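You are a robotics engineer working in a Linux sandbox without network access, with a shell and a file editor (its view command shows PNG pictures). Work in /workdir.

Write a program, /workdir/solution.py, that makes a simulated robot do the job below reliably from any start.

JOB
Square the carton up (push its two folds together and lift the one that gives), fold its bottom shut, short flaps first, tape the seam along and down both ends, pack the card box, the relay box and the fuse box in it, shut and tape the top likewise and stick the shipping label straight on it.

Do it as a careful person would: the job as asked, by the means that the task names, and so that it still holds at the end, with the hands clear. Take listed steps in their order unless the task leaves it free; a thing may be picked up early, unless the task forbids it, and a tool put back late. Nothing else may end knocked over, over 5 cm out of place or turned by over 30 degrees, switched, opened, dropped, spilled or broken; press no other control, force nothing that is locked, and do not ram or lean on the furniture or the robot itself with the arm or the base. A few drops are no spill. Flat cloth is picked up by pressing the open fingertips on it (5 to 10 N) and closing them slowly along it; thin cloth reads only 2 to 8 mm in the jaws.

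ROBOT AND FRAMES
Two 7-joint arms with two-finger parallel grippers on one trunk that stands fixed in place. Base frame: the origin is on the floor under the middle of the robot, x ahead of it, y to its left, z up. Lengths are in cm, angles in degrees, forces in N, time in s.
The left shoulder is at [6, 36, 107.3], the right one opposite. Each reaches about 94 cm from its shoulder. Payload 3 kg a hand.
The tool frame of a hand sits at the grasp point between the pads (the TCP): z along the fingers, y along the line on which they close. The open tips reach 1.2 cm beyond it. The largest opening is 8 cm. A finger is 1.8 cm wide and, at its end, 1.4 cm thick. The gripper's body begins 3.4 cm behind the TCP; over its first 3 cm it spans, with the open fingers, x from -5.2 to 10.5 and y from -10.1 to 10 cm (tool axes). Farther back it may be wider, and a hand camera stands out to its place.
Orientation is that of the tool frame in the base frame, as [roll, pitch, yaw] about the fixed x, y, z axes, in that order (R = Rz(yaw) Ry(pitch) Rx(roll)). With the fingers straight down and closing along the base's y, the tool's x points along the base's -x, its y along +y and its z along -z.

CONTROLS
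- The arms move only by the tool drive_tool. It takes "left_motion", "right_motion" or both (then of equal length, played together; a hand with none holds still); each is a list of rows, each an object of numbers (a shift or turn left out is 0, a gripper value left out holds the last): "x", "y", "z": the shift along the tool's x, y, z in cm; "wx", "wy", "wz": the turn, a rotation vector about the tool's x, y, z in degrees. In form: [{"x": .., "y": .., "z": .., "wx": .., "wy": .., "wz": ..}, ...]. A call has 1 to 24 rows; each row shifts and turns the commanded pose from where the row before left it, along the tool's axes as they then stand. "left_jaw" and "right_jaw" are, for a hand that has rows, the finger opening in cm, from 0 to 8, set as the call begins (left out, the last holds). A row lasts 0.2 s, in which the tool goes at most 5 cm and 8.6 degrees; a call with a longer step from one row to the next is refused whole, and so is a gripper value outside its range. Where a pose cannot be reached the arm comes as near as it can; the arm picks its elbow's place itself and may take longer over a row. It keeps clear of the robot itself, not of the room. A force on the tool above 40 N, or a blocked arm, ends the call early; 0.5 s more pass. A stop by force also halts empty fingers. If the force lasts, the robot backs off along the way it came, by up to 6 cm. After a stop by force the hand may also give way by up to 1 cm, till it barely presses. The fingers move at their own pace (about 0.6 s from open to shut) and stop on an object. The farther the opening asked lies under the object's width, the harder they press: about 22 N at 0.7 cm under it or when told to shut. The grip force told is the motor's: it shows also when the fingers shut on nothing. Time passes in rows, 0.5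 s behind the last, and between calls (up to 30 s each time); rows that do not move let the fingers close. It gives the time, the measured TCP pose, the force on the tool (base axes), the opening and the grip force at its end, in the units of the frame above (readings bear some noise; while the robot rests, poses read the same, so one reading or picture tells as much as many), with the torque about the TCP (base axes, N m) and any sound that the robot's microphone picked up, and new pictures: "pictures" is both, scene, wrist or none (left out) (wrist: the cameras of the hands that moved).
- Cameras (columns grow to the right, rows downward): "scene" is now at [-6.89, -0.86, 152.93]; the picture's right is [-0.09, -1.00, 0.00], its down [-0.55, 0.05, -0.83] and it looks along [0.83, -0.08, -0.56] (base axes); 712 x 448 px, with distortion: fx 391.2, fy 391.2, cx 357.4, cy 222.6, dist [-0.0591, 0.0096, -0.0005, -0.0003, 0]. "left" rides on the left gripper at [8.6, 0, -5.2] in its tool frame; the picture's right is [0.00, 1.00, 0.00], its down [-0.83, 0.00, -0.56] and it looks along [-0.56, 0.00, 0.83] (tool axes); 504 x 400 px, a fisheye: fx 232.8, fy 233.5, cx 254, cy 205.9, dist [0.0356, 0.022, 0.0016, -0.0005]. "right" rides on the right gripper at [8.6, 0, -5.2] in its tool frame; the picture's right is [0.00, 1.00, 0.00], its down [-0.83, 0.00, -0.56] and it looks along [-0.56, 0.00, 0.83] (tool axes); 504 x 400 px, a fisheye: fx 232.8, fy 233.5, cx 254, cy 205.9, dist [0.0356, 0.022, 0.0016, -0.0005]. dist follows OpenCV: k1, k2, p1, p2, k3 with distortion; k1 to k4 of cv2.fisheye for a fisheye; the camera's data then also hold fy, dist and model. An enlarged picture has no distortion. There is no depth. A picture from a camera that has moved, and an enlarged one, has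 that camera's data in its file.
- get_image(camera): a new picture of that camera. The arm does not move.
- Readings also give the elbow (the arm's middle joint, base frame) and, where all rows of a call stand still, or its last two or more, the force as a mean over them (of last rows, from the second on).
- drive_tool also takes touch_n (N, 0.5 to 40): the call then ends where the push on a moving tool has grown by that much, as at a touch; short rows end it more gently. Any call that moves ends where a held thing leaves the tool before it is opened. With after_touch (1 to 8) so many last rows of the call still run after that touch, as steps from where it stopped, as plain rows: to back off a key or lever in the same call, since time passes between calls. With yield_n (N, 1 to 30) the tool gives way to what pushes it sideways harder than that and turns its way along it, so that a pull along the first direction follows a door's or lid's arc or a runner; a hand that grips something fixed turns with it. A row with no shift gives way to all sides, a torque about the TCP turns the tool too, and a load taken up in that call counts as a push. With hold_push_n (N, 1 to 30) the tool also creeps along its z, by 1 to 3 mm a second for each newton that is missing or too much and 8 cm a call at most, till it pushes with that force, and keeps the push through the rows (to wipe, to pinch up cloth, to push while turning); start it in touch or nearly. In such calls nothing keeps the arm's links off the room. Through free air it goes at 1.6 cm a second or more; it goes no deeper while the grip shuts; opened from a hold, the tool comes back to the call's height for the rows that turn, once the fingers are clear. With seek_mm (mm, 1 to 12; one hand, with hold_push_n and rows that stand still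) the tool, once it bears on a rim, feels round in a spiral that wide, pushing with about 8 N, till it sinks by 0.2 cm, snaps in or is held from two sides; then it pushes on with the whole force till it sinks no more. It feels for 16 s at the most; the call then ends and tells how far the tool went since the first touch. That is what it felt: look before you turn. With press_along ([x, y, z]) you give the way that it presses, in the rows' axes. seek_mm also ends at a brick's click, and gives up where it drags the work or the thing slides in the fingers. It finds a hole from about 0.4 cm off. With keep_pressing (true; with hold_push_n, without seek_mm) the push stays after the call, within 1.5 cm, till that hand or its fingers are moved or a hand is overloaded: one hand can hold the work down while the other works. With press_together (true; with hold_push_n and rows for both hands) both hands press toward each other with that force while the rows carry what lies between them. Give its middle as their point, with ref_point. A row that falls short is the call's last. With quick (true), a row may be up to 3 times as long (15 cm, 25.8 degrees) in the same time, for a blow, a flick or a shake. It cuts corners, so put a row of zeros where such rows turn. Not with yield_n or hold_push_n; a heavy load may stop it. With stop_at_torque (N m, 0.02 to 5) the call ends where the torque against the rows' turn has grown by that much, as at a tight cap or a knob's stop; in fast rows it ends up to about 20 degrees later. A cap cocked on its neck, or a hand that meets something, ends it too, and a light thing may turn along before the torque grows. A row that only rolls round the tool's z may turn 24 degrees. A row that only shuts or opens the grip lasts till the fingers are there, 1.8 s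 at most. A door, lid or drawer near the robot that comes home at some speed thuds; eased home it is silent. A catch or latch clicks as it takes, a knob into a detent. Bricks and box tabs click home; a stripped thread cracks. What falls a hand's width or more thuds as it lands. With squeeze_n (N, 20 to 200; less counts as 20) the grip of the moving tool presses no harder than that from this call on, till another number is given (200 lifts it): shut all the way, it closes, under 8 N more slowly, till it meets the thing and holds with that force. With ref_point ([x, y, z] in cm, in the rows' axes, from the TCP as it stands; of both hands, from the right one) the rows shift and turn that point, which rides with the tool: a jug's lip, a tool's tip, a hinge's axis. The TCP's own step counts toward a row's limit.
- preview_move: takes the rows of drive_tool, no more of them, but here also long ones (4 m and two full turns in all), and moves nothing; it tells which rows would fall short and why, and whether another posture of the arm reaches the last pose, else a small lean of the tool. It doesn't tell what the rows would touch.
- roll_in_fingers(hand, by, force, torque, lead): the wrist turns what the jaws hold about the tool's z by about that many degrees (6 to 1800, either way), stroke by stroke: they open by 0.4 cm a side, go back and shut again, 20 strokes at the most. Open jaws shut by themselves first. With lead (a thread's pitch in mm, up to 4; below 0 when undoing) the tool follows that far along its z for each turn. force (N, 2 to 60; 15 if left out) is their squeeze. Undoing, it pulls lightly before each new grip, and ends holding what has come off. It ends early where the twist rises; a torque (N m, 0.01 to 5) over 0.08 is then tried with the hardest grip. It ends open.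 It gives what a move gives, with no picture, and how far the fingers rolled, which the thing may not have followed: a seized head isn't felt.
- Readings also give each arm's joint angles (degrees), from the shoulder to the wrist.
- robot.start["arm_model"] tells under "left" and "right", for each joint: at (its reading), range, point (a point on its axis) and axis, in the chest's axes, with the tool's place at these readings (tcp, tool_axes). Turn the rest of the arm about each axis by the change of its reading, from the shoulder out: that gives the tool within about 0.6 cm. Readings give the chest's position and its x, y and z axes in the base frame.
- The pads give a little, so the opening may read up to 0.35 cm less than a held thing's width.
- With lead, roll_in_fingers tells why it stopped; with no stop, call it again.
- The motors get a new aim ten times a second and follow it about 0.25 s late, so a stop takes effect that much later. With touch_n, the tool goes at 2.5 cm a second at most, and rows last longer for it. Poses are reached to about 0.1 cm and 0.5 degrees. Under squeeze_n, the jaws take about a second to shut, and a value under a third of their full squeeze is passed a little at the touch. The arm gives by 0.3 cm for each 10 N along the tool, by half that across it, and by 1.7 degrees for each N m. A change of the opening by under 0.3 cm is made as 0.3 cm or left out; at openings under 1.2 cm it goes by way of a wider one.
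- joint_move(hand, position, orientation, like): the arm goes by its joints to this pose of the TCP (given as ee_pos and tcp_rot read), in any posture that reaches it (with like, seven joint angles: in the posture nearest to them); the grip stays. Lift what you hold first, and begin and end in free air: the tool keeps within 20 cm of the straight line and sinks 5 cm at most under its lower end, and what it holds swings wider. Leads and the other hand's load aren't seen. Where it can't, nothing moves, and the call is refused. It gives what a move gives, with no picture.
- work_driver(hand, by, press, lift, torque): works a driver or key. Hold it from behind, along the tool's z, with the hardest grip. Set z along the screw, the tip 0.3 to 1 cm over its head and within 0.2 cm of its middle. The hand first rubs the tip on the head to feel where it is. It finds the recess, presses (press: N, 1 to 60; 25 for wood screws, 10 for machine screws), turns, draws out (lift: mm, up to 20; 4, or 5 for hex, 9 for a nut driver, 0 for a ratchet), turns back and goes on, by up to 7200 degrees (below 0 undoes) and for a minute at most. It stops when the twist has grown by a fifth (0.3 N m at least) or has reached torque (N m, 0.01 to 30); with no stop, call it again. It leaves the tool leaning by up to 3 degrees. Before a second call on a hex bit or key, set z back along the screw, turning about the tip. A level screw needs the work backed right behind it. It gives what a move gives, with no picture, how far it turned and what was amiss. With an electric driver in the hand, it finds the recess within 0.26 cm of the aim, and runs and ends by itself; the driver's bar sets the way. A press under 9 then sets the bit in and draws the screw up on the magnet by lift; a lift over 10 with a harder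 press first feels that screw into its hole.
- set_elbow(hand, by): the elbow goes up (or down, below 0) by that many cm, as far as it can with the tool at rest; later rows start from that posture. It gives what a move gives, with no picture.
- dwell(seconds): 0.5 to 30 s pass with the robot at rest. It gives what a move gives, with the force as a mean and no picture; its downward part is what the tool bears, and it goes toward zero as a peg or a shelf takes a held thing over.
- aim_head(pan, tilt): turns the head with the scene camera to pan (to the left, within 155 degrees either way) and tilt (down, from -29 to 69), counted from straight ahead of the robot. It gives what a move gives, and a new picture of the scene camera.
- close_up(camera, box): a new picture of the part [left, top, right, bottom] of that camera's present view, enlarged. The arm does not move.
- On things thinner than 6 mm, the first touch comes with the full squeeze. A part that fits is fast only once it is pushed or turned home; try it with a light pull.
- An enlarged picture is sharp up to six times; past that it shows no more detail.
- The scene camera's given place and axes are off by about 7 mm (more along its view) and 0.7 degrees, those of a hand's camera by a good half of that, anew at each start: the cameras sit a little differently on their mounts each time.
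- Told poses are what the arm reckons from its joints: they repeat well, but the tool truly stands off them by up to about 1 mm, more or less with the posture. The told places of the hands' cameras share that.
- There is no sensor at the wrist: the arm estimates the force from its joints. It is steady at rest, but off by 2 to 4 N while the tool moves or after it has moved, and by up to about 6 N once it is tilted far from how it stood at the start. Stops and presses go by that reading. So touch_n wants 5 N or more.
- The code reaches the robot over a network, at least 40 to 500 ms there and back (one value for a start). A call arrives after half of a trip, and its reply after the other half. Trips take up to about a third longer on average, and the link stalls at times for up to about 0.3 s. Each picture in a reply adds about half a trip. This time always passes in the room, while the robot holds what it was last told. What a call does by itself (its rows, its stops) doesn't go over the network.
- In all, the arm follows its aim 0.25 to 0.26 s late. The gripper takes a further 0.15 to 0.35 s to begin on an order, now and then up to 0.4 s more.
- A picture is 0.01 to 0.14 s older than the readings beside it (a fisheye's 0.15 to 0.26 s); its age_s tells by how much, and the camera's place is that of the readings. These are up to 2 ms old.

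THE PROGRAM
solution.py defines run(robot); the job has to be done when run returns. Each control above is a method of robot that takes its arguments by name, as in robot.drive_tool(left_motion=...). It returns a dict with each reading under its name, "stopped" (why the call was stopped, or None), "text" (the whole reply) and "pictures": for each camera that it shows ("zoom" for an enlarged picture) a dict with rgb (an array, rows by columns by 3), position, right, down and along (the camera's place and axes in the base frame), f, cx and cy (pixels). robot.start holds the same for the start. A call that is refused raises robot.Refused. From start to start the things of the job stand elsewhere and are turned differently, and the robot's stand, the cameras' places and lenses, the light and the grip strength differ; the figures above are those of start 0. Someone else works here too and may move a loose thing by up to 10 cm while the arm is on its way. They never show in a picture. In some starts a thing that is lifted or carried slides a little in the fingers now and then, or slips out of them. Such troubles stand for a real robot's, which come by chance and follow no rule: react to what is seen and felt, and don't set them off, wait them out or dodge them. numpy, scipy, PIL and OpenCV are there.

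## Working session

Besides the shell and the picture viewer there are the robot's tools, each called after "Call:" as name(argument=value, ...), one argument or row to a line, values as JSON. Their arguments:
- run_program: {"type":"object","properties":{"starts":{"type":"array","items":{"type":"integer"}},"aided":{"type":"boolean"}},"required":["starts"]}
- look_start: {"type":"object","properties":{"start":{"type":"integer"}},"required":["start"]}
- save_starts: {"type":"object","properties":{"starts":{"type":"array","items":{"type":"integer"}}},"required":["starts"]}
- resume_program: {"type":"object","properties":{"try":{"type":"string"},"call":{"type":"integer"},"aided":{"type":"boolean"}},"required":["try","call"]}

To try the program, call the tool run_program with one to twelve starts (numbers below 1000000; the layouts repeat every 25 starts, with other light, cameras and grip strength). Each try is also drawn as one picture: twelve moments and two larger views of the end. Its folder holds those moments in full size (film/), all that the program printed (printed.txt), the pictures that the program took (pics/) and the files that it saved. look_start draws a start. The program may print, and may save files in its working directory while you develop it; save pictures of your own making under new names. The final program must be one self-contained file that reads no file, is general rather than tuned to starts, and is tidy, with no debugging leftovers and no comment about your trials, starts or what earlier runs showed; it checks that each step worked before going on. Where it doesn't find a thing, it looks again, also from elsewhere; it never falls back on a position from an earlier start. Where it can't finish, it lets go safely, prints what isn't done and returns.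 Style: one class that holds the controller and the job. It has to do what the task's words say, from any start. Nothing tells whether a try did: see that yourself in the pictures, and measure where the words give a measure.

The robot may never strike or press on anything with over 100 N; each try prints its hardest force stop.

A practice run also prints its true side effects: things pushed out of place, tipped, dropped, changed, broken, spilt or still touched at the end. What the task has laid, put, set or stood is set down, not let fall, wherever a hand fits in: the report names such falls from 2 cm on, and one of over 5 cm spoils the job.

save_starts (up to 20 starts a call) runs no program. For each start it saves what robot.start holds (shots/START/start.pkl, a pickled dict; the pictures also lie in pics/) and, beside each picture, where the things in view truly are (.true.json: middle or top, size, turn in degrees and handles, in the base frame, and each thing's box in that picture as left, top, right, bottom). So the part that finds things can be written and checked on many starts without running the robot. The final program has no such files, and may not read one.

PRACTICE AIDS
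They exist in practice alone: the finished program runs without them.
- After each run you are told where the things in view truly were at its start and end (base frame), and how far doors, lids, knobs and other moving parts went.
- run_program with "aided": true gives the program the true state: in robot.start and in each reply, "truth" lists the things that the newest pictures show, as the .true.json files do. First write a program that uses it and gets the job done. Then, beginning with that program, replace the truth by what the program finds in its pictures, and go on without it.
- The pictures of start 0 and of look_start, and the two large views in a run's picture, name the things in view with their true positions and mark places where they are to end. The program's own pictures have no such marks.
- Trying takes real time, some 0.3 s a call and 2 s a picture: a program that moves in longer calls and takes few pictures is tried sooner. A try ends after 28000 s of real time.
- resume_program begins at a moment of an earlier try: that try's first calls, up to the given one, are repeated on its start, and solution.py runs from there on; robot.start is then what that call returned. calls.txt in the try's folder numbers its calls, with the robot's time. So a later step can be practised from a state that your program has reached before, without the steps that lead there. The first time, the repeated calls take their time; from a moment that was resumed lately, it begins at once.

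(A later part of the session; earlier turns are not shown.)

Call:
run_program(
  starts=[124,125,126,127,128,129,130,131,132,133,134,135],
)

```text
start 124: the program ran to its end; ended at 1269 s after 652 calls; force stops 0; side effects: none; picture: runs/132_start124/film.png
truly, at the start (base frame, cm): card box middle [70.6, 7.2, 75.8], turned 88.0 degrees; carton inside top [70.7, -14.7, 82.8], turned -105.0 degrees; relay box middle [73.9, 23.4, 75.4], turned -90.0 degrees; fuse box middle [61.6, 9.1, 75.6], turned 106.0 degrees; shipping label middle [88.4, 10.6, 81.5], turned -101.0 degrees; carton back bottom flap middle [61.7, -29.9, 75.2], turned to 0.0 degrees (shut 90.0, open 0.0); carton right bottom flap middle [61.2, -33.4, 74.5], turned to -0.0 degrees (shut 90.0, open 0.0); carton front bottom flap middle [66.0, -13.5, 74.2], turned to 0.0 degrees (shut 90.0, open 0.0); carton left bottom flap middle [67.3, -10.2, 74.9], turned to 0.0 degrees (shut 90.0, open 0.0); carton back wall middle [70.8, -32.3, 75.2], turned to 178.0 degrees (shut 90.0, open 0.0); carton left wall middle [76.0, -12.5, 74.9], turned to 2.0 degrees (shut 90.0, open 0.0); carton back top flap middle [79.8, -34.7, 75.2], turned to 0.0 degrees (shut 90.0, open 0.0); carton front top flap middle [84.1, -18.2, 74.2], turned to 0.0 degrees (shut 90.0, open 0.0); carton left top flap middle [84.7, -14.7, 74.9], turned to 0.0 degrees (shut 90.0, open 0.0)
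truly, at the end (base frame, cm): carton middle [68.7, -11.4, 79.2], turned -7.0 degrees; shipping label middle [68.7, -15.8, 84.5], turned -98.0 degrees
truly, parts that move: carton back bottom flap turns from 90 (shut) to 0 (open) degrees: 0 at the start, 0 to 90.3 on the way, 90 at the end; carton right bottom flap turns from 90 (shut) to 0 (open) degrees: -0 at the start, -0 to 165.3 on the way, 89.7 at the end; carton front bottom flap turns from 90 (shut) to 0 (open) degrees: 0 at the start, 0 to 90.3 on the way, 90 at the end; carton left bottom flap turns from 90 (shut) to 0 (open) degrees: 0 at the start, 0 to 169.3 on the way, 89.7 at the end; carton back wall turns from 90 (shut) to 0 (open) degrees: 178 at the start, 46.4 to 178 on the way, 92.2 at the end; carton left wall turns from 90 (shut) to 0 (open) degrees: 2 at the start, 2 to 133.6 on the way, 87.8 at the end; carton back top flap turns from 90 (shut) to 0 (open) degrees: 0 at the start, -90.3 to 90.3 on the way, 90 at the end; carton front top flap turns from 90 (shut) to 0 (open) degrees: 0 at the start, -91.3 to 90.3 on the way, 90.2 at the end
Trouble: stopped in row 1 (right hand): the held thing left the tool; the commanded pose is now the measured one
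Trouble: stopped in row 6 (right hand): the held thing left the tool; the commanded pose is now the measured one
The job is done.

start 125: the program ran to its end; ended at 958 s after 547 calls; force stops 0; side effects: none; picture: runs/132_start125/film.png
truly, at the start (base frame, cm): carton middle [76.4, -18.3, 74.2], turned -99.0 degrees; card box middle [64.8, 27.5, 75.8], turned 29.0 degrees; carton inside top [72.0, -17.6, 82.8], turned -99.0 degrees; relay box middle [69.8, 1.3, 75.4], turned -180.0 degrees; fuse box middle [68.4, 10.9, 75.6], turned 76.0 degrees; shipping label middle [84.0, 4.9, 81.5], turned -79.0 degrees; carton back bottom flap middle [64.4, -33.5, 75.2], turned to 0.0 degrees (shut 90.0, open 0.0); carton right bottom flap middle [64.2, -37.0, 74.5], turned to -0.0 degrees (shut 90.0, open 0.0); carton back wall middle [73.6, -35.0, 75.2], turned to 178.0 degrees (shut 90.0, open 0.0); carton front bottom flap middle [67.1, -16.8, 74.2], turned to 0.0 degrees (shut 90.0, open 0.0); carton left bottom flap middle [68.1, -13.3, 74.9], turned to 0.0 degrees (shut 90.0, open 0.0); carton back top flap middle [82.9, -36.6, 75.2], turned to 0.0 degrees (shut 90.0, open 0.0); carton left wall middle [77.0, -14.8, 74.9], turned to 2.0 degrees (shut 90.0, open 0.0); label feeder middle [86.5, 5.4, 77.7], turned -79.0 degrees; carton front top flap middle [85.7, -19.8, 74.2], turned to 0.0 degrees (shut 90.0, open 0.0); carton left top flap middle [85.8, -16.3, 74.9], turned to 0.0 degrees (shut 90.0, open 0.0)
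truly, at the end (base frame, cm): carton middle [69.6, -11.4, 79.2], turned -7.0 degrees; shipping label middle [68.9, -15.5, 84.5], turned -98.0 degrees
truly, parts that move: carton back bottom flap turns from 90 (shut) to 0 (open) degrees: 0 at the start, -0.3 to 90.3 on the way, 90 at the end; carton right bottom flap turns from 90 (shut) to 0 (open) degrees: -0 at the start, -0.1 to 170.2 on the way, 89.7 at the end; carton back wall turns from 90 (shut) to 0 (open) degrees: 178 at the start, 47 to 178 on the way, 91.7 at the end; carton front bottom flap turns from 90 (shut) to 0 (open) degrees: 0 at the start, 0 to 90.3 on the way, 90 at the end; carton left bottom flap turns from 90 (shut) to 0 (open) degrees: 0 at the start, 0 to 164.1 on the way, 89.7 at the end; carton back top flap turns from 90 (shut) to 0 (open) degrees: 0 at the start, -90.6 to 90.3 on the way, 90 at the end; carton left wall turns from 90 (shut) to 0 (open) degrees: 2 at the start, 2 to 133 on the way, 88.3 at the end; carton front top flap turns from 90 (shut) to 0 (open) degrees: 0 at the start, -90.1 to 90.3 on the way, 90.2 at the end
The job is done.

start 126: the program ran to its end; ended at 941 s after 507 calls; force stops 0; side effects: none; picture: runs/132_start126/film.png
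truly, at the start (base frame, cm): carton middle [73.8, -23.5, 74.2], turned -90.0 degrees; card box middle [71.0, -4.4, 75.8], turned -173.0 degrees; carton inside top [69.3, -23.5, 82.8], turned -90.0 degrees; relay box middle [79.2, 15.0, 75.4], turned -67.0 degrees; fuse box middle [68.6, 14.2, 75.6], turned 149.0 degrees; shipping label middle [86.8, 1.0, 81.5], turned -90.0 degrees; carton front bottom flap middle [64.4, -23.5, 74.2], turned to 0.0 degrees (shut 90.0, open 0.0); carton back bottom flap middle [64.4, -40.5, 75.2], turned to 0.0 degrees (shut 90.0, open 0.0); carton left bottom flap middle [64.8, -20.0, 74.9], turned to 0.0 degrees (shut 90.0, open 0.0); carton right bottom flap middle [64.8, -44.0, 74.5], turned to -0.0 degrees (shut 90.0, open 0.0); label feeder middle [89.4, 1.0, 77.7], turned -90.0 degrees; carton back wall middle [73.8, -40.5, 75.2], turned to 178.0 degrees (shut 90.0, open 0.0); carton left wall middle [73.8, -20.0, 74.9], turned to 2.0 degrees (shut 90.0, open 0.0)
truly, at the end (base frame, cm): carton middle [68.9, -10.9, 79.2], turned -6.0 degrees; shipping label middle [68.7, -15.3, 84.5], turned -96.0 degrees
truly, parts that move: carton front bottom flap turns from 90 (shut) to 0 (open) degrees: 0 at the start, 0 to 90.3 on the way, 90 at the end; carton back bottom flap turns from 90 (shut) to 0 (open) degrees: 0 at the start, -0.1 to 90.3 on the way, 90 at the end; carton left bottom flap turns from 90 (shut) to 0 (open) degrees: 0 at the start, 0 to 166.5 on the way, 89.7 at the end; carton right bottom flap turns from 90 (shut) to 0 (open) degrees: -0 at the start, -0 to 167.8 on the way, 89.7 at the end; carton back wall turns from 90 (shut) to 0 (open) degrees: 178 at the start, 46.1 to 178 on the way, 89.5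 at the end; carton left wall turns from 90 (shut) to 0 (open) degrees: 2 at the start, 2 to 133.9 on the way, 90.5 at the end; carton back top flap turns from 90 (shut) to 0 (open) degrees: 0 at the start, -91 to 90.3 on the way, 89.9 at the end; carton front top flap turns from 90 (shut) to 0 (open) degrees: 0 at the start, -91 to 90.3 on the way, 90.2 at the end
The job is done.

start 127: the program ran to its end; ended at 1057 s after 530 calls; force stops 0; side effects: none; picture: runs/132_start127/film.png
truly, at the start (base frame, cm): carton middle [75.2, -18.3, 74.2], turned -106.0 degrees; card box middle [67.1, 0.8, 75.8], turned 3.0 degrees; carton inside top [70.9, -17.1, 82.8], turned -106.0 degrees; relay box middle [67.3, 8.5, 75.4], turned -4.0 degrees; fuse box middle [72.5, 20.1, 75.6], turned -163.0 degrees; shipping label middle [86.3, 7.1, 81.5], turned -77.0 degrees; carton back bottom flap middle [61.4, -32.0, 75.2], turned to 0.0 degrees (shut 90.0, open 0.0); carton front bottom flap middle [66.2, -15.7, 74.2], turned to 0.0 degrees (shut 90.0, open 0.0); carton right bottom flap middle [60.8, -35.5, 74.5], turned to -0.0 degrees (shut 90.0, open 0.0); carton left bottom flap middle [67.5, -12.4, 74.9], turned to 0.0 degrees (shut 90.0, open 0.0); carton back wall middle [70.4, -34.6, 75.2], turned to 178.0 degrees (shut 90.0, open 0.0); carton left wall middle [76.2, -15.0, 74.9], turned to 2.0 degrees (shut 90.0, open 0.0); label feeder middle [88.9, 7.7, 77.7], turned -77.0 degrees
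truly, at the end (base frame, cm): carton middle [68.6, -11.4, 79.2], turned -7.0 degrees; shipping label middle [68.6, -15.9, 84.5], turned -97.0 degrees
truly, parts that move: carton back bottom flap turns from 90 (shut) to 0 (open) degrees: 0 at the start, -0.2 to 90.3 on the way, 90 at the end; carton front bottom flap turns from 90 (shut) to 0 (open) degrees: 0 at the start, 0 to 90.3 on the way, 90 at the end; carton right bottom flap turns from 90 (shut) to 0 (open) degrees: -0 at the start, -0 to 170.3 on the way, 89.7 at the end; carton left bottom flap turns from 90 (shut) to 0 (open) degrees: 0 at the start, 0 to 164.7 on the way, 89.7 at the end; carton back wall turns from 90 (shut) to 0 (open) degrees: 178 at the start, 46.9 to 178 on the way, 91.7 at the end; carton left wall turns from 90 (shut) to 0 (open) degrees: 2 at the start, 2 to 133.1 on the way, 88.3 at the end; carton back top flap turns from 90 (shut) to 0 (open) degrees: 0 at the start, -91.5 to 90.3 on the way, 90 at the end; carton front top flap turns from 90 (shut) to 0 (open) degrees: 0 at the start, -90.8 to 90.3 on the way, 90.2 at the end
Trouble: stopped in row 4 (left hand): the held thing left the tool; the commanded pose is now the measured one
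The job is done.

start 128: the program ran to its end; ended at 787 s after 436 calls; force stops 0; side effects: none; picture: runs/132_start128/film.png
truly, at the start (base frame, cm): carton middle [73.8, -18.5, 74.2], turned -90.0 degrees; card box middle [68.3, 0.0, 75.8], turned 4.0 degrees; carton inside top [69.3, -18.5, 82.8], turned -90.0 degrees; relay box middle [67.3, 8.5, 75.4], turned -4.0 degrees; fuse box middle [59.5, 19.2, 75.6], turned 5.0 degrees; shipping label middle [86.8, 6.0, 81.5], turned -90.0 degrees; carton front bottom flap middle [64.4, -18.5, 74.2], turned to 0.0 degrees (shut 90.0, open 0.0); carton left bottom flap middle [64.8, -15.0, 74.9], turned to 0.0 degrees (shut 90.0, open 0.0); carton back bottom flap middle [64.4, -35.5, 75.2], turned to 0.0 degrees (shut 90.0, open 0.0); carton right bottom flap middle [64.8, -39.0, 74.5], turned to -0.0 degrees (shut 90.0, open 0.0); carton left wall middle [73.8, -15.0, 74.9], turned to 2.0 degrees (shut 90.0, open 0.0); carton back wall middle [73.8, -35.5, 75.2], turned to 178.0 degrees (shut 90.0, open 0.0); label feeder middle [89.4, 6.0, 77.7], turned -90.0 degrees; carton left top flap middle [82.8, -15.0, 74.9], turned to 0.0 degrees (shut 90.0, open 0.0); carton front top flap middle [83.2, -18.5, 74.2], turned to 0.0 degrees (shut 90.0, open 0.0); carton back top flap middle [83.2, -35.5, 75.2], turned to 0.0 degrees (shut 90.0, open 0.0)
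truly, at the end (base frame, cm): carton middle [60.2, 1.4, 87.6], turned -166.0 degrees; card box middle [71.2, 22.6, 75.8], turned -45.0 degrees; carton inside top [62.4, -7.0, 92.1], turned -166.0 degrees; relay box middle [74.3, 9.0, 75.4], turned 0.0 degrees; fuse box middle [57.8, 27.0, 75.6], turned 90.0 degrees; shipping label middle [86.8, 6.0, 81.5], turned -90.0 degrees
truly, parts that move: carton front bottom flap turns from 90 (shut) to 0 (open) degrees: 0 at the start, 0 to 90.3 on the way, 51 at the end; carton left bottom flap turns from 90 (shut) to 0 (open) degrees: 0 at the start, 0 to 165.1 on the way, 88 at the end; carton back bottom flap turns from 90 (shut) to 0 (open) degrees: 0 at the start, -0.2 to 90.3 on the way, 50.9 at the end; carton right bottom flap turns from 90 (shut) to 0 (open) degrees: -0 at the start, -0 to 167.3 on the way, 88 at the end; carton left wall turns from 90 (shut) to 0 (open) degrees: 2 at the start, 2 to 134 on the way, 89.1 at the end; carton back wall turns from 90 (shut) to 0 (open) degrees: 178 at the start, 46 to 178 on the way, 90.9 at the end; carton left top flap turns from 90 (shut) to 0 (open) degrees: 0 at the start, 0 to 1 on the way, 1 at the end; carton front top flap turns from 90 (shut) to 0 (open) degrees: 0 at the start, 0 to 2.9 on the way, 1.6 at the end
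Trouble: stopped in row 2 (right hand): the held thing left the tool; the commanded pose is now the measured one
Trouble: the gun is not in the hand
Trouble: the gun is not in the hand
Trouble: the gun is not in the hand
Trouble: the gun is not in the hand
Trouble: the gun is not in the hand
Trouble: the gun is not in the hand
Trouble: the gun is not in the hand
Trouble: the gun cannot be laid out again
Trouble: the gun is not in the hand
Trouble: the gun is not in the hand
Not done: tape the bottom, turn the carton upright, open its top, pack the boxes, fold the short top flaps, fold the long top flaps, tape the top, lay the label on, press it down, put the gun in its place

start 129: the program ran to its end; ended at 908 s after 517 calls; force stops 0; side effects: none; picture: runs/132_start129/film.png
truly, at the start (base frame, cm): carton middle [69.7, -19.7, 74.2], turned -75.0 degrees; card box middle [68.2, -1.7, 75.8], turned -2.0 degrees; carton inside top [65.4, -20.9, 82.8], turned -75.0 degrees; relay box middle [70.2, 13.7, 75.4], turned -9.0 degrees; fuse box middle [69.3, 24.4, 75.6], turned -81.0 degrees; shipping label middle [89.8, 4.4, 81.5], turned -118.0 degrees; carton left bottom flap middle [60.1, -18.7, 74.9], turned to 0.0 degrees (shut 90.0, open 0.0); carton front bottom flap middle [60.7, -22.2, 74.2], turned to 0.0 degrees (shut 90.0, open 0.0); carton left wall middle [68.8, -16.3, 74.9], turned to 2.0 degrees (shut 90.0, open 0.0); carton back bottom flap middle [65.2, -38.6, 75.2], turned to 0.0 degrees (shut 90.0, open 0.0); carton back wall middle [74.2, -36.1, 75.2], turned to 178.0 degrees (shut 90.0, open 0.0); carton left top flap middle [77.4, -14.0, 74.9], turned to 0.0 degrees (shut 90.0, open 0.0); carton front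 top flap middle [78.7, -17.2, 74.2], turned to 0.0 degrees (shut 90.0, open 0.0); carton back top flap middle [83.3, -33.6, 75.2], turned to 0.0 degrees (shut 90.0, open 0.0); label feeder middle [92.1, 3.2, 77.7], turned -118.0 degrees
truly, at the end (base frame, cm): carton middle [69.7, -11.6, 79.2], turned -8.0 degrees; carton inside top [68.4, -20.2, 74.8], turned -8.0 degrees; shipping label middle [69.2, -16.0, 84.5], turned -98.0 degrees
truly, parts that move: carton left bottom flap turns from 90 (shut) to 0 (open) degrees: 0 at the start, 0 to 170.5 on the way, 89.7 at the end; carton front bottom flap turns from 90 (shut) to 0 (open) degrees: 0 at the start, 0 to 90.3 on the way, 90 at the end; carton left wall turns from 90 (shut) to 0 (open) degrees: 2 at the start, 2 to 133.7 on the way, 90.2 at the end; carton back bottom flap turns from 90 (shut) to 0 (open) degrees: 0 at the start, 0 to 90.3 on the way, 90 at the end; carton back wall turns from 90 (shut) to 0 (open) degrees: 178 at the start, 46.3 to 178 on the way, 89.8 at the end; carton left top flap turns from 90 (shut) to 0 (open) degrees: 0 at the start, -1.7 to 127.1 on the way, 89.9 at the end; carton front top flap turns from 90 (shut) to 0 (open) degrees: 0 at the start, -91.4 to 90.3 on the way, 90.2 at the end; carton back top flap turns from 90 (shut) to 0 (open) degrees: 0 at the start, -90.9 to 90.3 on the way, 90 at the end
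The job is done.

start 130: the program ran to its end; ended at 914 s after 518 calls; force stops 0; side effects: none; picture: runs/132_start130/film.png
truly, at the start (base frame, cm): carton middle [72.4, -13.6, 74.2], turned -107.0 degrees; card box middle [66.8, 21.0, 75.8], turned -10.0 degrees; carton inside top [68.2, -12.3, 82.8], turned -107.0 degrees; relay box middle [70.1, 12.0, 75.4], turned 1.0 degrees; fuse box middle [92.4, 18.1, 75.6], turned -4.0 degrees; shipping label middle [89.2, 6.0, 81.5], turned -98.0 degrees; carton back bottom flap middle [58.5, -27.2, 75.2], turned to 0.0 degrees (shut 90.0, open 0.0); carton right bottom flap middle [57.9, -30.6, 74.5], turned to -0.0 degrees (shut 90.0, open 0.0); carton back wall middle [67.5, -29.9, 75.2], turned to 178.0 degrees (shut 90.0, open 0.0); carton front bottom flap middle [63.4, -10.9, 74.2], turned to 0.0 degrees (shut 90.0, open 0.0); carton left bottom flap middle [64.8, -7.7, 74.9], turned to 0.0 degrees (shut 90.0, open 0.0); carton back top flap middle [76.5, -32.6, 75.2], turned to 0.0 degrees (shut 90.0, open 0.0); carton left wall middle [73.4, -10.3, 74.9], turned to 2.0 degrees (shut 90.0, open 0.0); carton front top flap middle [81.4, -16.4, 74.2], turned to 0.0 degrees (shut 90.0, open 0.0); carton left top flap middle [82.0, -12.9, 74.9], turned to 0.0 degrees (shut 90.0, open 0.0); red tape gun middle [76.7, -56.0, 76.9], turned 9.0 degrees
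truly, at the end (base frame, cm): carton middle [69.7, -11.3, 79.2], turned -6.0 degrees; shipping label middle [69.9, -15.7, 84.5], turned -98.0 degrees
truly, parts that move: carton back bottom flap turns from 90 (shut) to 0 (open) degrees: 0 at the start, -0.1 to 90.3 on the way, 90 at the end; carton right bottom flap turns from 90 (shut) to 0 (open) degrees: -0 at the start, -0 to 168.7 on the way, 89.7 at the end; carton back wall turns from 90 (shut) to 0 (open) degrees: 178 at the start, 46.6 to 178 on the way, 91 at the end; carton front bottom flap turns from 90 (shut) to 0 (open) degrees: 0 at the start, 0 to 90.3 on the way, 90 at the end; carton left bottom flap turns from 90 (shut) to 0 (open) degrees: 0 at the start, 0 to 163.6 on the way, 89.7 at the end; carton back top flap turns from 90 (shut) to 0 (open) degrees: 0 at the start, -91.2 to 90.3 on the way, 89.8 at the end; carton left wall turns from 90 (shut) to 0 (open) degrees: 2 at the start, 2 to 133.4 on the way, 89 at the end; carton front top flap turns from 90 (shut) to 0 (open) degrees: 0 at the start, -90.8 to 90.3 on the way, 90.2 at the end
The job is done.

start 131: the program ran to its end; ended at 1151 s after 539 calls; force stops 0; side effects: none; picture: runs/132_start131/film.png
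truly, at the start (base frame, cm): carton middle [66.1, -23.2, 74.2], turned -87.0 degrees; card box middle [70.3, -0.7, 75.8], turned 2.0 degrees; carton inside top [61.7, -23.5, 82.8], turned -87.0 degrees; relay box middle [67.5, 24.6, 75.4], turned -122.0 degrees; fuse box middle [62.8, 9.2, 75.6], turned -171.0 degrees; shipping label middle [88.3, 2.2, 81.5], turned -55.0 degrees; carton front bottom flap middle [56.7, -23.8, 74.2], turned to 0.0 degrees (shut 90.0, open 0.0); carton left bottom flap middle [56.9, -20.2, 74.9], turned to 0.0 degrees (shut 90.0, open 0.0); carton back bottom flap middle [57.7, -40.7, 75.2], turned to 0.0 degrees (shut 90.0, open 0.0); carton left wall middle [65.9, -19.7, 74.9], turned to 2.0 degrees (shut 90.0, open 0.0); carton back wall middle [67.1, -40.2, 75.2], turned to 178.0 degrees (shut 90.0, open 0.0); carton left top flap middle [74.9, -19.2, 74.9], turned to 0.0 degrees (shut 90.0, open 0.0); carton front top flap middle [75.5, -22.7, 74.2], turned to 0.0 degrees (shut 90.0, open 0.0); carton back top flap middle [76.4, -39.7, 75.2], turned to 0.0 degrees (shut 90.0, open 0.0)
truly, at the end (base frame, cm): carton middle [69.3, -11.7, 79.2], turned -7.0 degrees; shipping label middle [69.4, -16.2, 84.5], turned -97.0 degrees
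truly, parts that move: carton front bottom flap turns from 90 (shut) to 0 (open) degrees: 0 at the start, 0 to 90.3 on the way, 90 at the end; carton left bottom flap turns from 90 (shut) to 0 (open) degrees: 0 at the start, 0 to 164 on the way, 89.7 at the end; carton back bottom flap turns from 90 (shut) to 0 (open) degrees: 0 at the start, -0.1 to 90.3 on the way, 90 at the end; carton left wall turns from 90 (shut) to 0 (open) degrees: 2 at the start, 2 to 133.2 on the way, 87.8 at the end; carton back wall turns from 90 (shut) to 0 (open) degrees: 178 at the start, 46.8 to 178 on the way, 92.2 at the end; carton left top flap turns from 90 (shut) to 0 (open) degrees: 0 at the start, -0.1 to 128.9 on the way, 89.9 at the end; carton front top flap turns from 90 (shut) to 0 (open) degrees: 0 at the start, -91.2 to 90.3 on the way, 90.2 at the end; carton back top flap turns from 90 (shut) to 0 (open) degrees: 0 at the start, -90.9 to 90.3 on the way, 89.8 at the end
The job is done.

start 132: the program ran to its end; ended at 872 s after 502 calls; force stops 0; side effects: none; picture: runs/132_start132/film.png
truly, at the start (base frame, cm): carton middle [72.5, -16.7, 74.2], turned -73.0 degrees; card box middle [65.2, 4.4, 75.8], turned 12.0 degrees; carton inside top [68.2, -18.0, 82.8], turned -73.0 degrees; relay box middle [74.1, 13.3, 75.4], turned 2.0 degrees; fuse box middle [74.3, 27.4, 75.6], turned 69.0 degrees; shipping label middle [85.8, 13.7, 81.5], turned -101.0 degrees; carton back bottom flap middle [68.4, -35.7, 75.2], turned to 0.0 degrees (shut 90.0, open 0.0); carton front bottom flap middle [63.5, -19.4, 74.2], turned to 0.0 degrees (shut 90.0, open 0.0); carton left bottom flap middle [62.8, -16.0, 74.9], turned to 0.0 degrees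 (shut 90.0, open 0.0); carton back wall middle [77.4, -33.0, 75.2], turned to 178.0 degrees (shut 90.0, open 0.0); carton left wall middle [71.5, -13.4, 74.9], turned to 2.0 degrees (shut 90.0, open 0.0); carton back top flap middle [86.4, -30.3, 75.2], turned to 0.0 degrees (shut 90.0, open 0.0); carton front top flap middle [81.5, -14.0, 74.2], turned to 0.0 degrees (shut 90.0, open 0.0); carton left top flap middle [80.1, -10.8, 74.9], turned to 0.0 degrees (shut 90.0, open 0.0); red tape gun middle [78.3, -54.3, 76.9], turned 32.0 degrees; label feeder middle [88.3, 13.2, 77.7], turned -101.0 degrees
truly, at the end (base frame, cm): carton middle [69.0, -11.2, 79.2], turned -5.0 degrees; shipping label middle [69.2, -15.6, 84.5], turned -95.0 degrees
truly, parts that move: carton back bottom flap turns from 90 (shut) to 0 (open) degrees: 0 at the start, -0.2 to 90.3 on the way, 90 at the end; carton front bottom flap turns from 90 (shut) to 0 (open) degrees: 0 at the start, 0 to 90.3 on the way, 90 at the end; carton left bottom flap turns from 90 (shut) to 0 (open) degrees: 0 at the start, 0 to 166.8 on the way, 89.7 at the end; carton back wall turns from 90 (shut) to 0 (open) degrees: 178 at the start, 46.8 to 178 on the way, 92 at the end; carton left wall turns from 90 (shut) to 0 (open) degrees: 2 at the start, 2 to 133.2 on the way, 88 at the end; carton back top flap turns from 90 (shut) to 0 (open) degrees: 0 at the start, -91.4 to 90.3 on the way, 90.1 at the end; carton front top flap turns from 90 (shut) to 0 (open) degrees: 0 at the start, -90.1 to 90.3 on the way, 90.2 at the end; carton left top flap turns from 90 (shut) to 0 (open) degrees: 0 at the start, -0.8 to 128.1 on the way, 89.9 at the end
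The job is done.

start 133: the program ran to its end; ended at 910 s after 523 calls; force stops 0; side effects: none; picture: runs/132_start133/film.png
truly, at the start (base frame, cm): carton middle [73.1, -32.5, 74.2], turned -78.0 degrees; card box middle [66.6, 8.6, 75.8], turned -179.0 degrees; carton inside top [68.7, -33.4, 82.8], turned -78.0 degrees; relay box middle [62.1, -2.2, 75.4], turned 4.0 degrees; fuse box middle [81.5, 12.0, 75.6], turned 134.0 degrees; shipping label middle [86.8, -3.4, 81.5], turned -98.0 degrees; carton back bottom flap middle [67.5, -51.1, 75.2], turned to 0.0 degrees (shut 90.0, open 0.0); carton front bottom flap middle [63.9, -34.5, 74.2], turned to 0.0 degrees (shut 90.0, open 0.0); carton left bottom flap middle [63.5, -31.0, 74.9], turned to 0.0 degrees (shut 90.0, open 0.0); label feeder middle [89.3, -3.7, 77.7], turned -98.0 degrees; carton back wall middle [76.7, -49.1, 75.2], turned to 178.0 degrees (shut 90.0, open 0.0); carton left wall middle [72.3, -29.0, 74.9], turned to 2.0 degrees (shut 90.0, open 0.0)
truly, at the end (base frame, cm): carton middle [69.5, -11.6, 79.2], turned -7.0 degrees; shipping label middle [69.5, -16.0, 84.5], turned -97.0 degrees
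truly, parts that move: carton back bottom flap turns from 90 (shut) to 0 (open) degrees: 0 at the start, -0.1 to 90.3 on the way, 90 at the end; carton front bottom flap turns from 90 (shut) to 0 (open) degrees: 0 at the start, -0.2 to 90.3 on the way, 90 at the end; carton left bottom flap turns from 90 (shut) to 0 (open) degrees: 0 at the start, 0 to 164.5 on the way, 89.7 at the end; carton back wall turns from 90 (shut) to 0 (open) degrees: 178 at the start, 47 to 178 on the way, 91.7 at the end; carton left wall turns from 90 (shut) to 0 (open) degrees: 2 at the start, 2 to 133 on the way, 88.3 at the end; carton left top flap turns from 90 (shut) to 0 (open) degrees: 0 at the start, -1.5 to 127.5 on the way, 89.9 at the end; carton front top flap turns from 90 (shut) to 0 (open) degrees: 0 at the start, -91 to 90.3 on the way, 90.2 at the end; carton back top flap turns from 90 (shut) to 0 (open) degrees: 0 at the start, -91.4 to 90.3 on the way, 89.9 at the end
The job is done.

start 134: the program ran to its end; ended at 1029 s after 559 calls; force stops 0; side effects: none; picture: runs/132_start134/film.png
truly, at the start (base frame, cm): carton middle [73.8, -28.5, 74.2], turned -90.0 degrees; card box middle [77.2, -8.1, 75.8], turned 92.0 degrees; carton inside top [69.3, -28.5, 82.8], turned -90.0 degrees; relay box middle [82.1, 9.9, 75.4], turned -93.0 degrees; fuse box middle [64.1, 5.9, 75.6], turned -100.0 degrees; shipping label middle [86.8, -4.0, 81.5], turned -90.0 degrees; carton left bottom flap middle [64.8, -25.0, 74.9], turned to 0.0 degrees (shut 90.0, open 0.0); carton front bottom flap middle [64.4, -28.5, 74.2], turned to 0.0 degrees (shut 90.0, open 0.0); carton back bottom flap middle [64.4, -45.5, 75.2], turned to 0.0 degrees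 (shut 90.0, open 0.0); carton left wall middle [73.8, -25.0, 74.9], turned to 2.0 degrees (shut 90.0, open 0.0); carton right bottom flap middle [64.8, -49.0, 74.5], turned to -0.0 degrees (shut 90.0, open 0.0); carton back wall middle [73.8, -45.5, 75.2], turned to 178.0 degrees (shut 90.0, open 0.0)
truly, at the end (base frame, cm): carton middle [69.0, -11.5, 79.2], turned -7.0 degrees; shipping label middle [69.2, -16.0, 84.5], turned -97.0 degrees
truly, parts that move: carton left bottom flap turns from 90 (shut) to 0 (open) degrees: 0 at the start, 0 to 167.4 on the way, 89.7 at the end; carton front bottom flap turns from 90 (shut) to 0 (open) degrees: 0 at the start, 0 to 90.3 on the way, 90 at the end; carton back bottom flap turns from 90 (shut) to 0 (open) degrees: 0 at the start, -0.1 to 90.3 on the way, 90 at the end; carton left wall turns from 90 (shut) to 0 (open) degrees: 2 at the start, 2 to 134.1 on the way, 87.8 at the end; carton right bottom flap turns from 90 (shut) to 0 (open) degrees: -0 at the start, -0 to 166.7 on the way, 89.7 at the end; carton back wall turns from 90 (shut) to 0 (open) degrees: 178 at the start, 45.9 to 178 on the way, 92.2 at the end; carton back top flap turns from 90 (shut) to 0 (open) degrees: 0 at the start, -90.6 to 90.3 on the way, 89.8 at the end; carton front top flap turns from 90 (shut) to 0 (open) degrees: 0 at the start, -91.3 to 90.3 on the way, 90.2 at the end
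Trouble: stopped in row 5 (right hand): the held thing left the tool; the commanded pose is now the measured one
The job is done.

start 135: the program ran to its end; ended at 1115 s after 612 calls; force stops 0; side effects: none; picture: runs/132_start135/film.png
truly, at the start (base frame, cm): carton middle [73.8, -13.5, 74.2], turned -90.0 degrees; card box middle [68.3, 5.0, 75.8], turned 4.0 degrees; carton inside top [69.3, -13.5, 82.8], turned -90.0 degrees; relay box middle [65.6, 23.7, 75.4], turned 88.0 degrees; fuse box middle [79.4, 20.5, 75.6], turned 1.0 degrees; shipping label middle [86.8, 11.0, 81.5], turned -90.0 degrees; carton back bottom flap middle [64.4, -30.5, 75.2], turned to 0.0 degrees (shut 90.0, open 0.0); carton back wall middle [73.8, -30.5, 75.2], turned to 178.0 degrees (shut 90.0, open 0.0); carton front bottom flap middle [64.4, -13.5, 74.2], turned to 0.0 degrees (shut 90.0, open 0.0); carton left bottom flap middle [64.8, -10.0, 74.9], turned to 0.0 degrees (shut 90.0, open 0.0); carton left wall middle [73.8, -10.0, 74.9], turned to 2.0 degrees (shut 90.0, open 0.0); label feeder middle [89.4, 11.0, 77.7], turned -90.0 degrees; carton back top flap middle [83.2, -30.5, 75.2], turned to 0.0 degrees (shut 90.0, open 0.0); carton front top flap middle [83.2, -13.5, 74.2], turned to 0.0 degrees (shut 90.0, open 0.0); carton left top flap middle [82.8, -10.0, 74.9], turned to 0.0 degrees (shut 90.0, open 0.0)
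truly, at the end (base frame, cm): carton middle [69.0, -11.5, 79.2], turned -7.0 degrees; carton inside top [68.0, -20.1, 74.8], turned -7.0 degrees; shipping label middle [69.0, -16.0, 84.5], turned -97.0 degrees
truly, parts that move: carton back bottom flap turns from 90 (shut) to 0 (open) degrees: 0 at the start, -0.2 to 90.3 on the way, 90 at the end; carton back wall turns from 90 (shut) to 0 (open) degrees: 178 at the start, 46.2 to 178 on the way, 91.3 at the end; carton front bottom flap turns from 90 (shut) to 0 (open) degrees: 0 at the start, 0 to 90.3 on the way, 90 at the end; carton left bottom flap turns from 90 (shut) to 0 (open) degrees: 0 at the start, 0 to 168.5 on the way, 89.7 at the end; carton left wall turns from 90 (shut) to 0 (open) degrees: 2 at the start, 2 to 133.8 on the way, 88.7 at the end; carton back top flap turns from 90 (shut) to 0 (open) degrees: 0 at the start, -91.2 to 90.3 on the way, 89.9 at the end; carton front top flap turns from 90 (shut) to 0 (open) degrees: 0 at the start, -91.3 to 90.3 on the way, 90.2 at the end; carton left top flap turns from 90 (shut) to 0 (open) degrees: 0 at the start, -0.7 to 128.2 on the way, 89.9 at the end
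Trouble: the tape does not take
The job is done.
```

View /workdir/runs/132_start128/film.png

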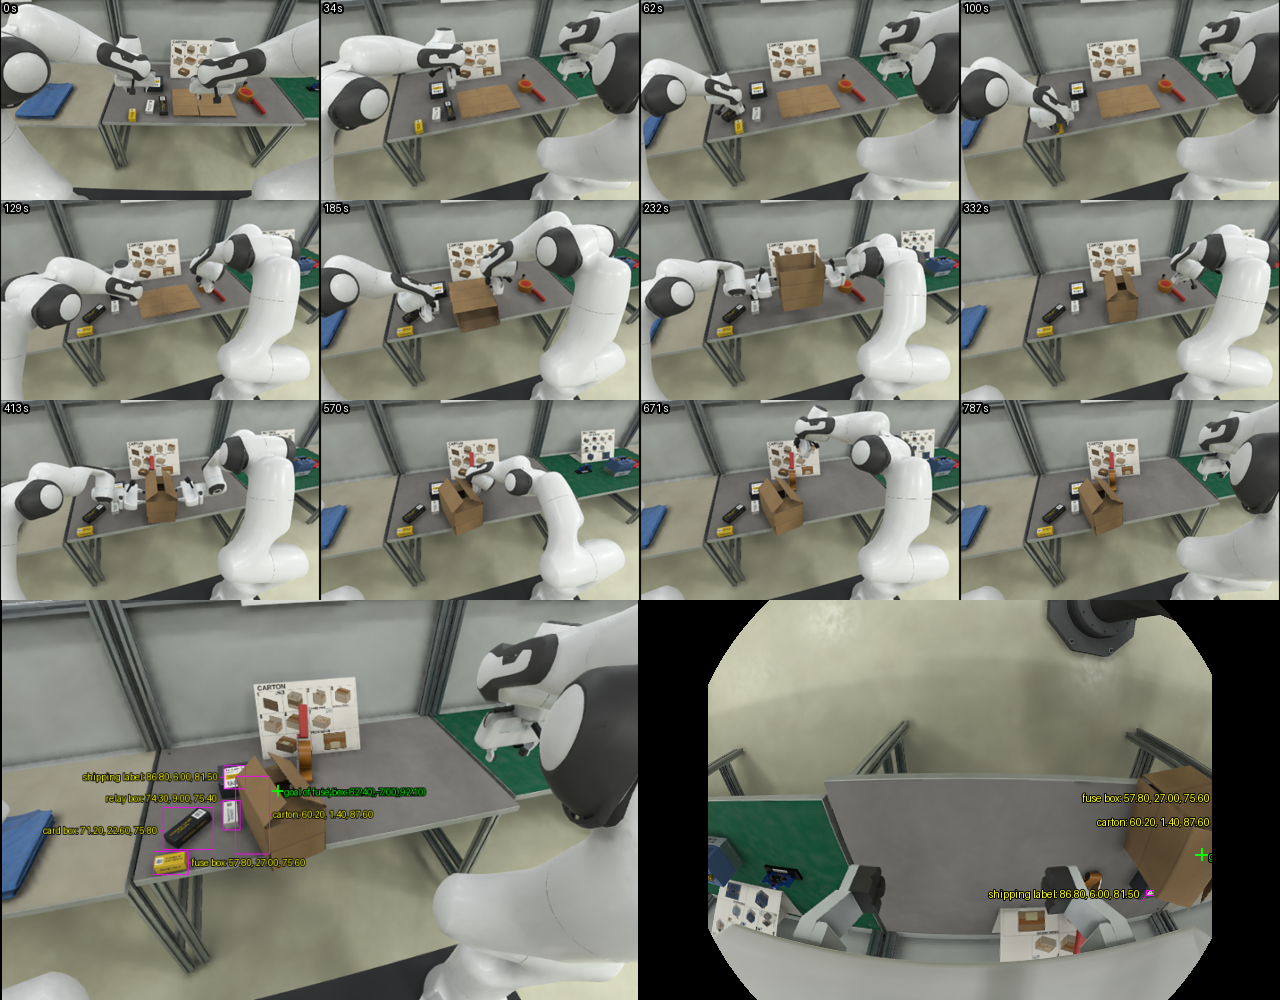

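```bash
cd /workdir && cat dev/seq.py && wc -l runs/132_start128/calls.txt && sed -n 150,300p runs/132_start128/calls.txt | cut -c1-200
```

```text
# seq.py RUN_start from to [kinds] [width]: sheet of the program's pictures
from PIL import Image, ImageDraw; import glob,sys
d=glob.glob(f'/workdir/runs/{sys.argv[1]}*')[0]; a,b=int(sys.argv[2]),int(sys.argv[3]); kinds=sys.argv[4].split(',') if len(sys.argv)>4 else ['zoom','right']; w=int(sys.argv[5]) if len(sys.argv)>5 else 300
fs=[f for f in sorted(glob.glob(d+'/pics/*.png')) if a<=int(f.split('/')[-1][:3])<=b and any(k in f.split('/')[-1] for k in kinds)]
cols=1500//w; h=w*4//5; W=Image.new('RGB',(cols*w,h*((len(fs)+cols-1)//cols)))
for k,f in enumerate(fs):
    i=Image.open(f); i.thumbnail((w,h),Image.LANCZOS); ImageDraw.Draw(i).text((4,4),f.split('/')[-1][:-4],fill='yellow'); W.paste(i,(k%cols*w,k//cols*h))
W.save('/workdir/pics/s.png'); print(len(fs))
436 runs/132_start128/calls.txt
150 263.3 s drive_tool
151 264.6 s drive_tool
152 269.4 s drive_tool
153 270.2 s drive_tool
154 273.3 s joint_move
155 274.1 s drive_tool
156 276.1 s joint_move
157 276.2 s close_up
158 276.6 s close_up
159 279.6 s joint_move
160 280.6 s drive_tool
161 281.8 s dwell
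162 281.9 s get_image
163 283.7 s drive_tool
164 285.9 s drive_tool
165 290.2 s drive_tool
166 292.4 s drive_tool
167 293.5 s drive_tool
168 294.5 s drive_tool
169 297.1 s joint_move
170 297.2 s close_up
171 300.4 s joint_move
172 301.7 s drive_tool
173 305.0 s joint_move
174 306.3 s drive_tool
175 307.4 s dwell
176 307.6 s get_image
177 308.8 s dwell
178 308.9 s get_image
179 313.6 s drive_tool
180 314.4 s drive_tool
181 317.4 s drive_tool
182 318.6 s drive_tool
183 321.5 s joint_move
184 323.4 s drive_tool
185 325.9 s joint_move
186 326.1 s close_up
187 326.4 s close_up
188 326.6 s close_up
189 326.9 s close_up
190 327.1 s close_up
191 329.8 s joint_move
192 331.6 s drive_tool
193 332.7 s dwell
194 332.9 s get_image
195 334.6 s drive_tool
196 337.0 s drive_tool
197 339.3 s drive_tool
198 341.7 s joint_move
199 342.8 s drive_tool
200 343.9 s dwell
201 344.0 s get_image
202 346.8 s drive_tool
203 352.2 s drive_tool
204 355.2 s drive_tool
205 355.4 s close_up
206 357.5 s drive_tool
207 360.9 s drive_tool
208 362.1 s drive_tool
209 365.1 s joint_move
210 368.6 s joint_move
211 368.7 s close_up
212 369.0 s close_up
213 370.6 s joint_move
214 371.7 s dwell
215 371.9 s get_image
216 374.8 s joint_move
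217 376.0 s dwell
218 376.1 s get_image
219 378.7 s joint_move
220 379.8 s dwell
221 379.9 s get_image
222 387.0 s joint_move
223 390.4 s joint_move
224 392.2 s drive_tool
225 394.4 s joint_move
226 395.8 s drive_tool
227 397.0 s dwell
228 397.1 s get_image
229 398.3 s dwell
230 398.4 s get_image
231 404.1 s drive_tool
232 406.3 s drive_tool
233 409.4 s drive_tool
234 410.8 s drive_tool
235 411.6 s drive_tool
236 412.5 s drive_tool
237 413.3 s drive_tool
238 417.4 s drive_tool
239 420.4 s drive_tool
240 423.7 s joint_move
241 426.5 s joint_move
242 426.6 s close_up
243 426.9 s close_up
244 427.3 s close_up
245 429.6 s joint_move
246 430.7 s dwell
247 430.8 s get_image
248 434.6 s joint_move
249 435.7 s dwell
250 435.8 s get_image
251 438.4 s joint_move
252 439.6 s dwell
253 439.7 s get_image
254 445.5 s joint_move
255 447.2 s drive_tool
256 451.8 s drive_tool
257 454.4 s drive_tool
258 456.6 s drive_tool
259 459.2 s drive_tool
260 460.2 s joint_move
261 462.1 s drive_tool
262 465.1 s joint_move
263 465.2 s close_up
264 465.6 s close_up
265 467.3 s joint_move
266 468.4 s dwell
267 468.5 s get_image
268 471.5 s joint_move
269 472.6 s dwell
270 472.8 s get_image
271 475.3 s joint_move
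272 476.5 s dwell
273 476.6 s get_image
274 482.1 s joint_move
275 483.8 s drive_tool
276 488.5 s drive_tool
277 490.7 s drive_tool
278 492.9 s drive_tool
279 495.5 s drive_tool
280 496.6 s joint_move
281 498.4 s drive_tool
282 500.9 s joint_move
283 501.1 s close_up
284 501.4 s close_up
285 503.7 s joint_move
286 504.9 s dwell
287 505.0 s get_image
288 508.7 s joint_move
289 509.9 s dwell
290 510.0 s get_image
291 512.6 s joint_move
292 513.7 s dwell
293 513.9 s get_image
294 519.4 s joint_move
295 521.4 s drive_tool
296 526.0 s drive_tool
297 528.3 s drive_tool
298 530.7 s drive_tool
299 533.3 s drive_tool
300 534.4 s joint_move
```

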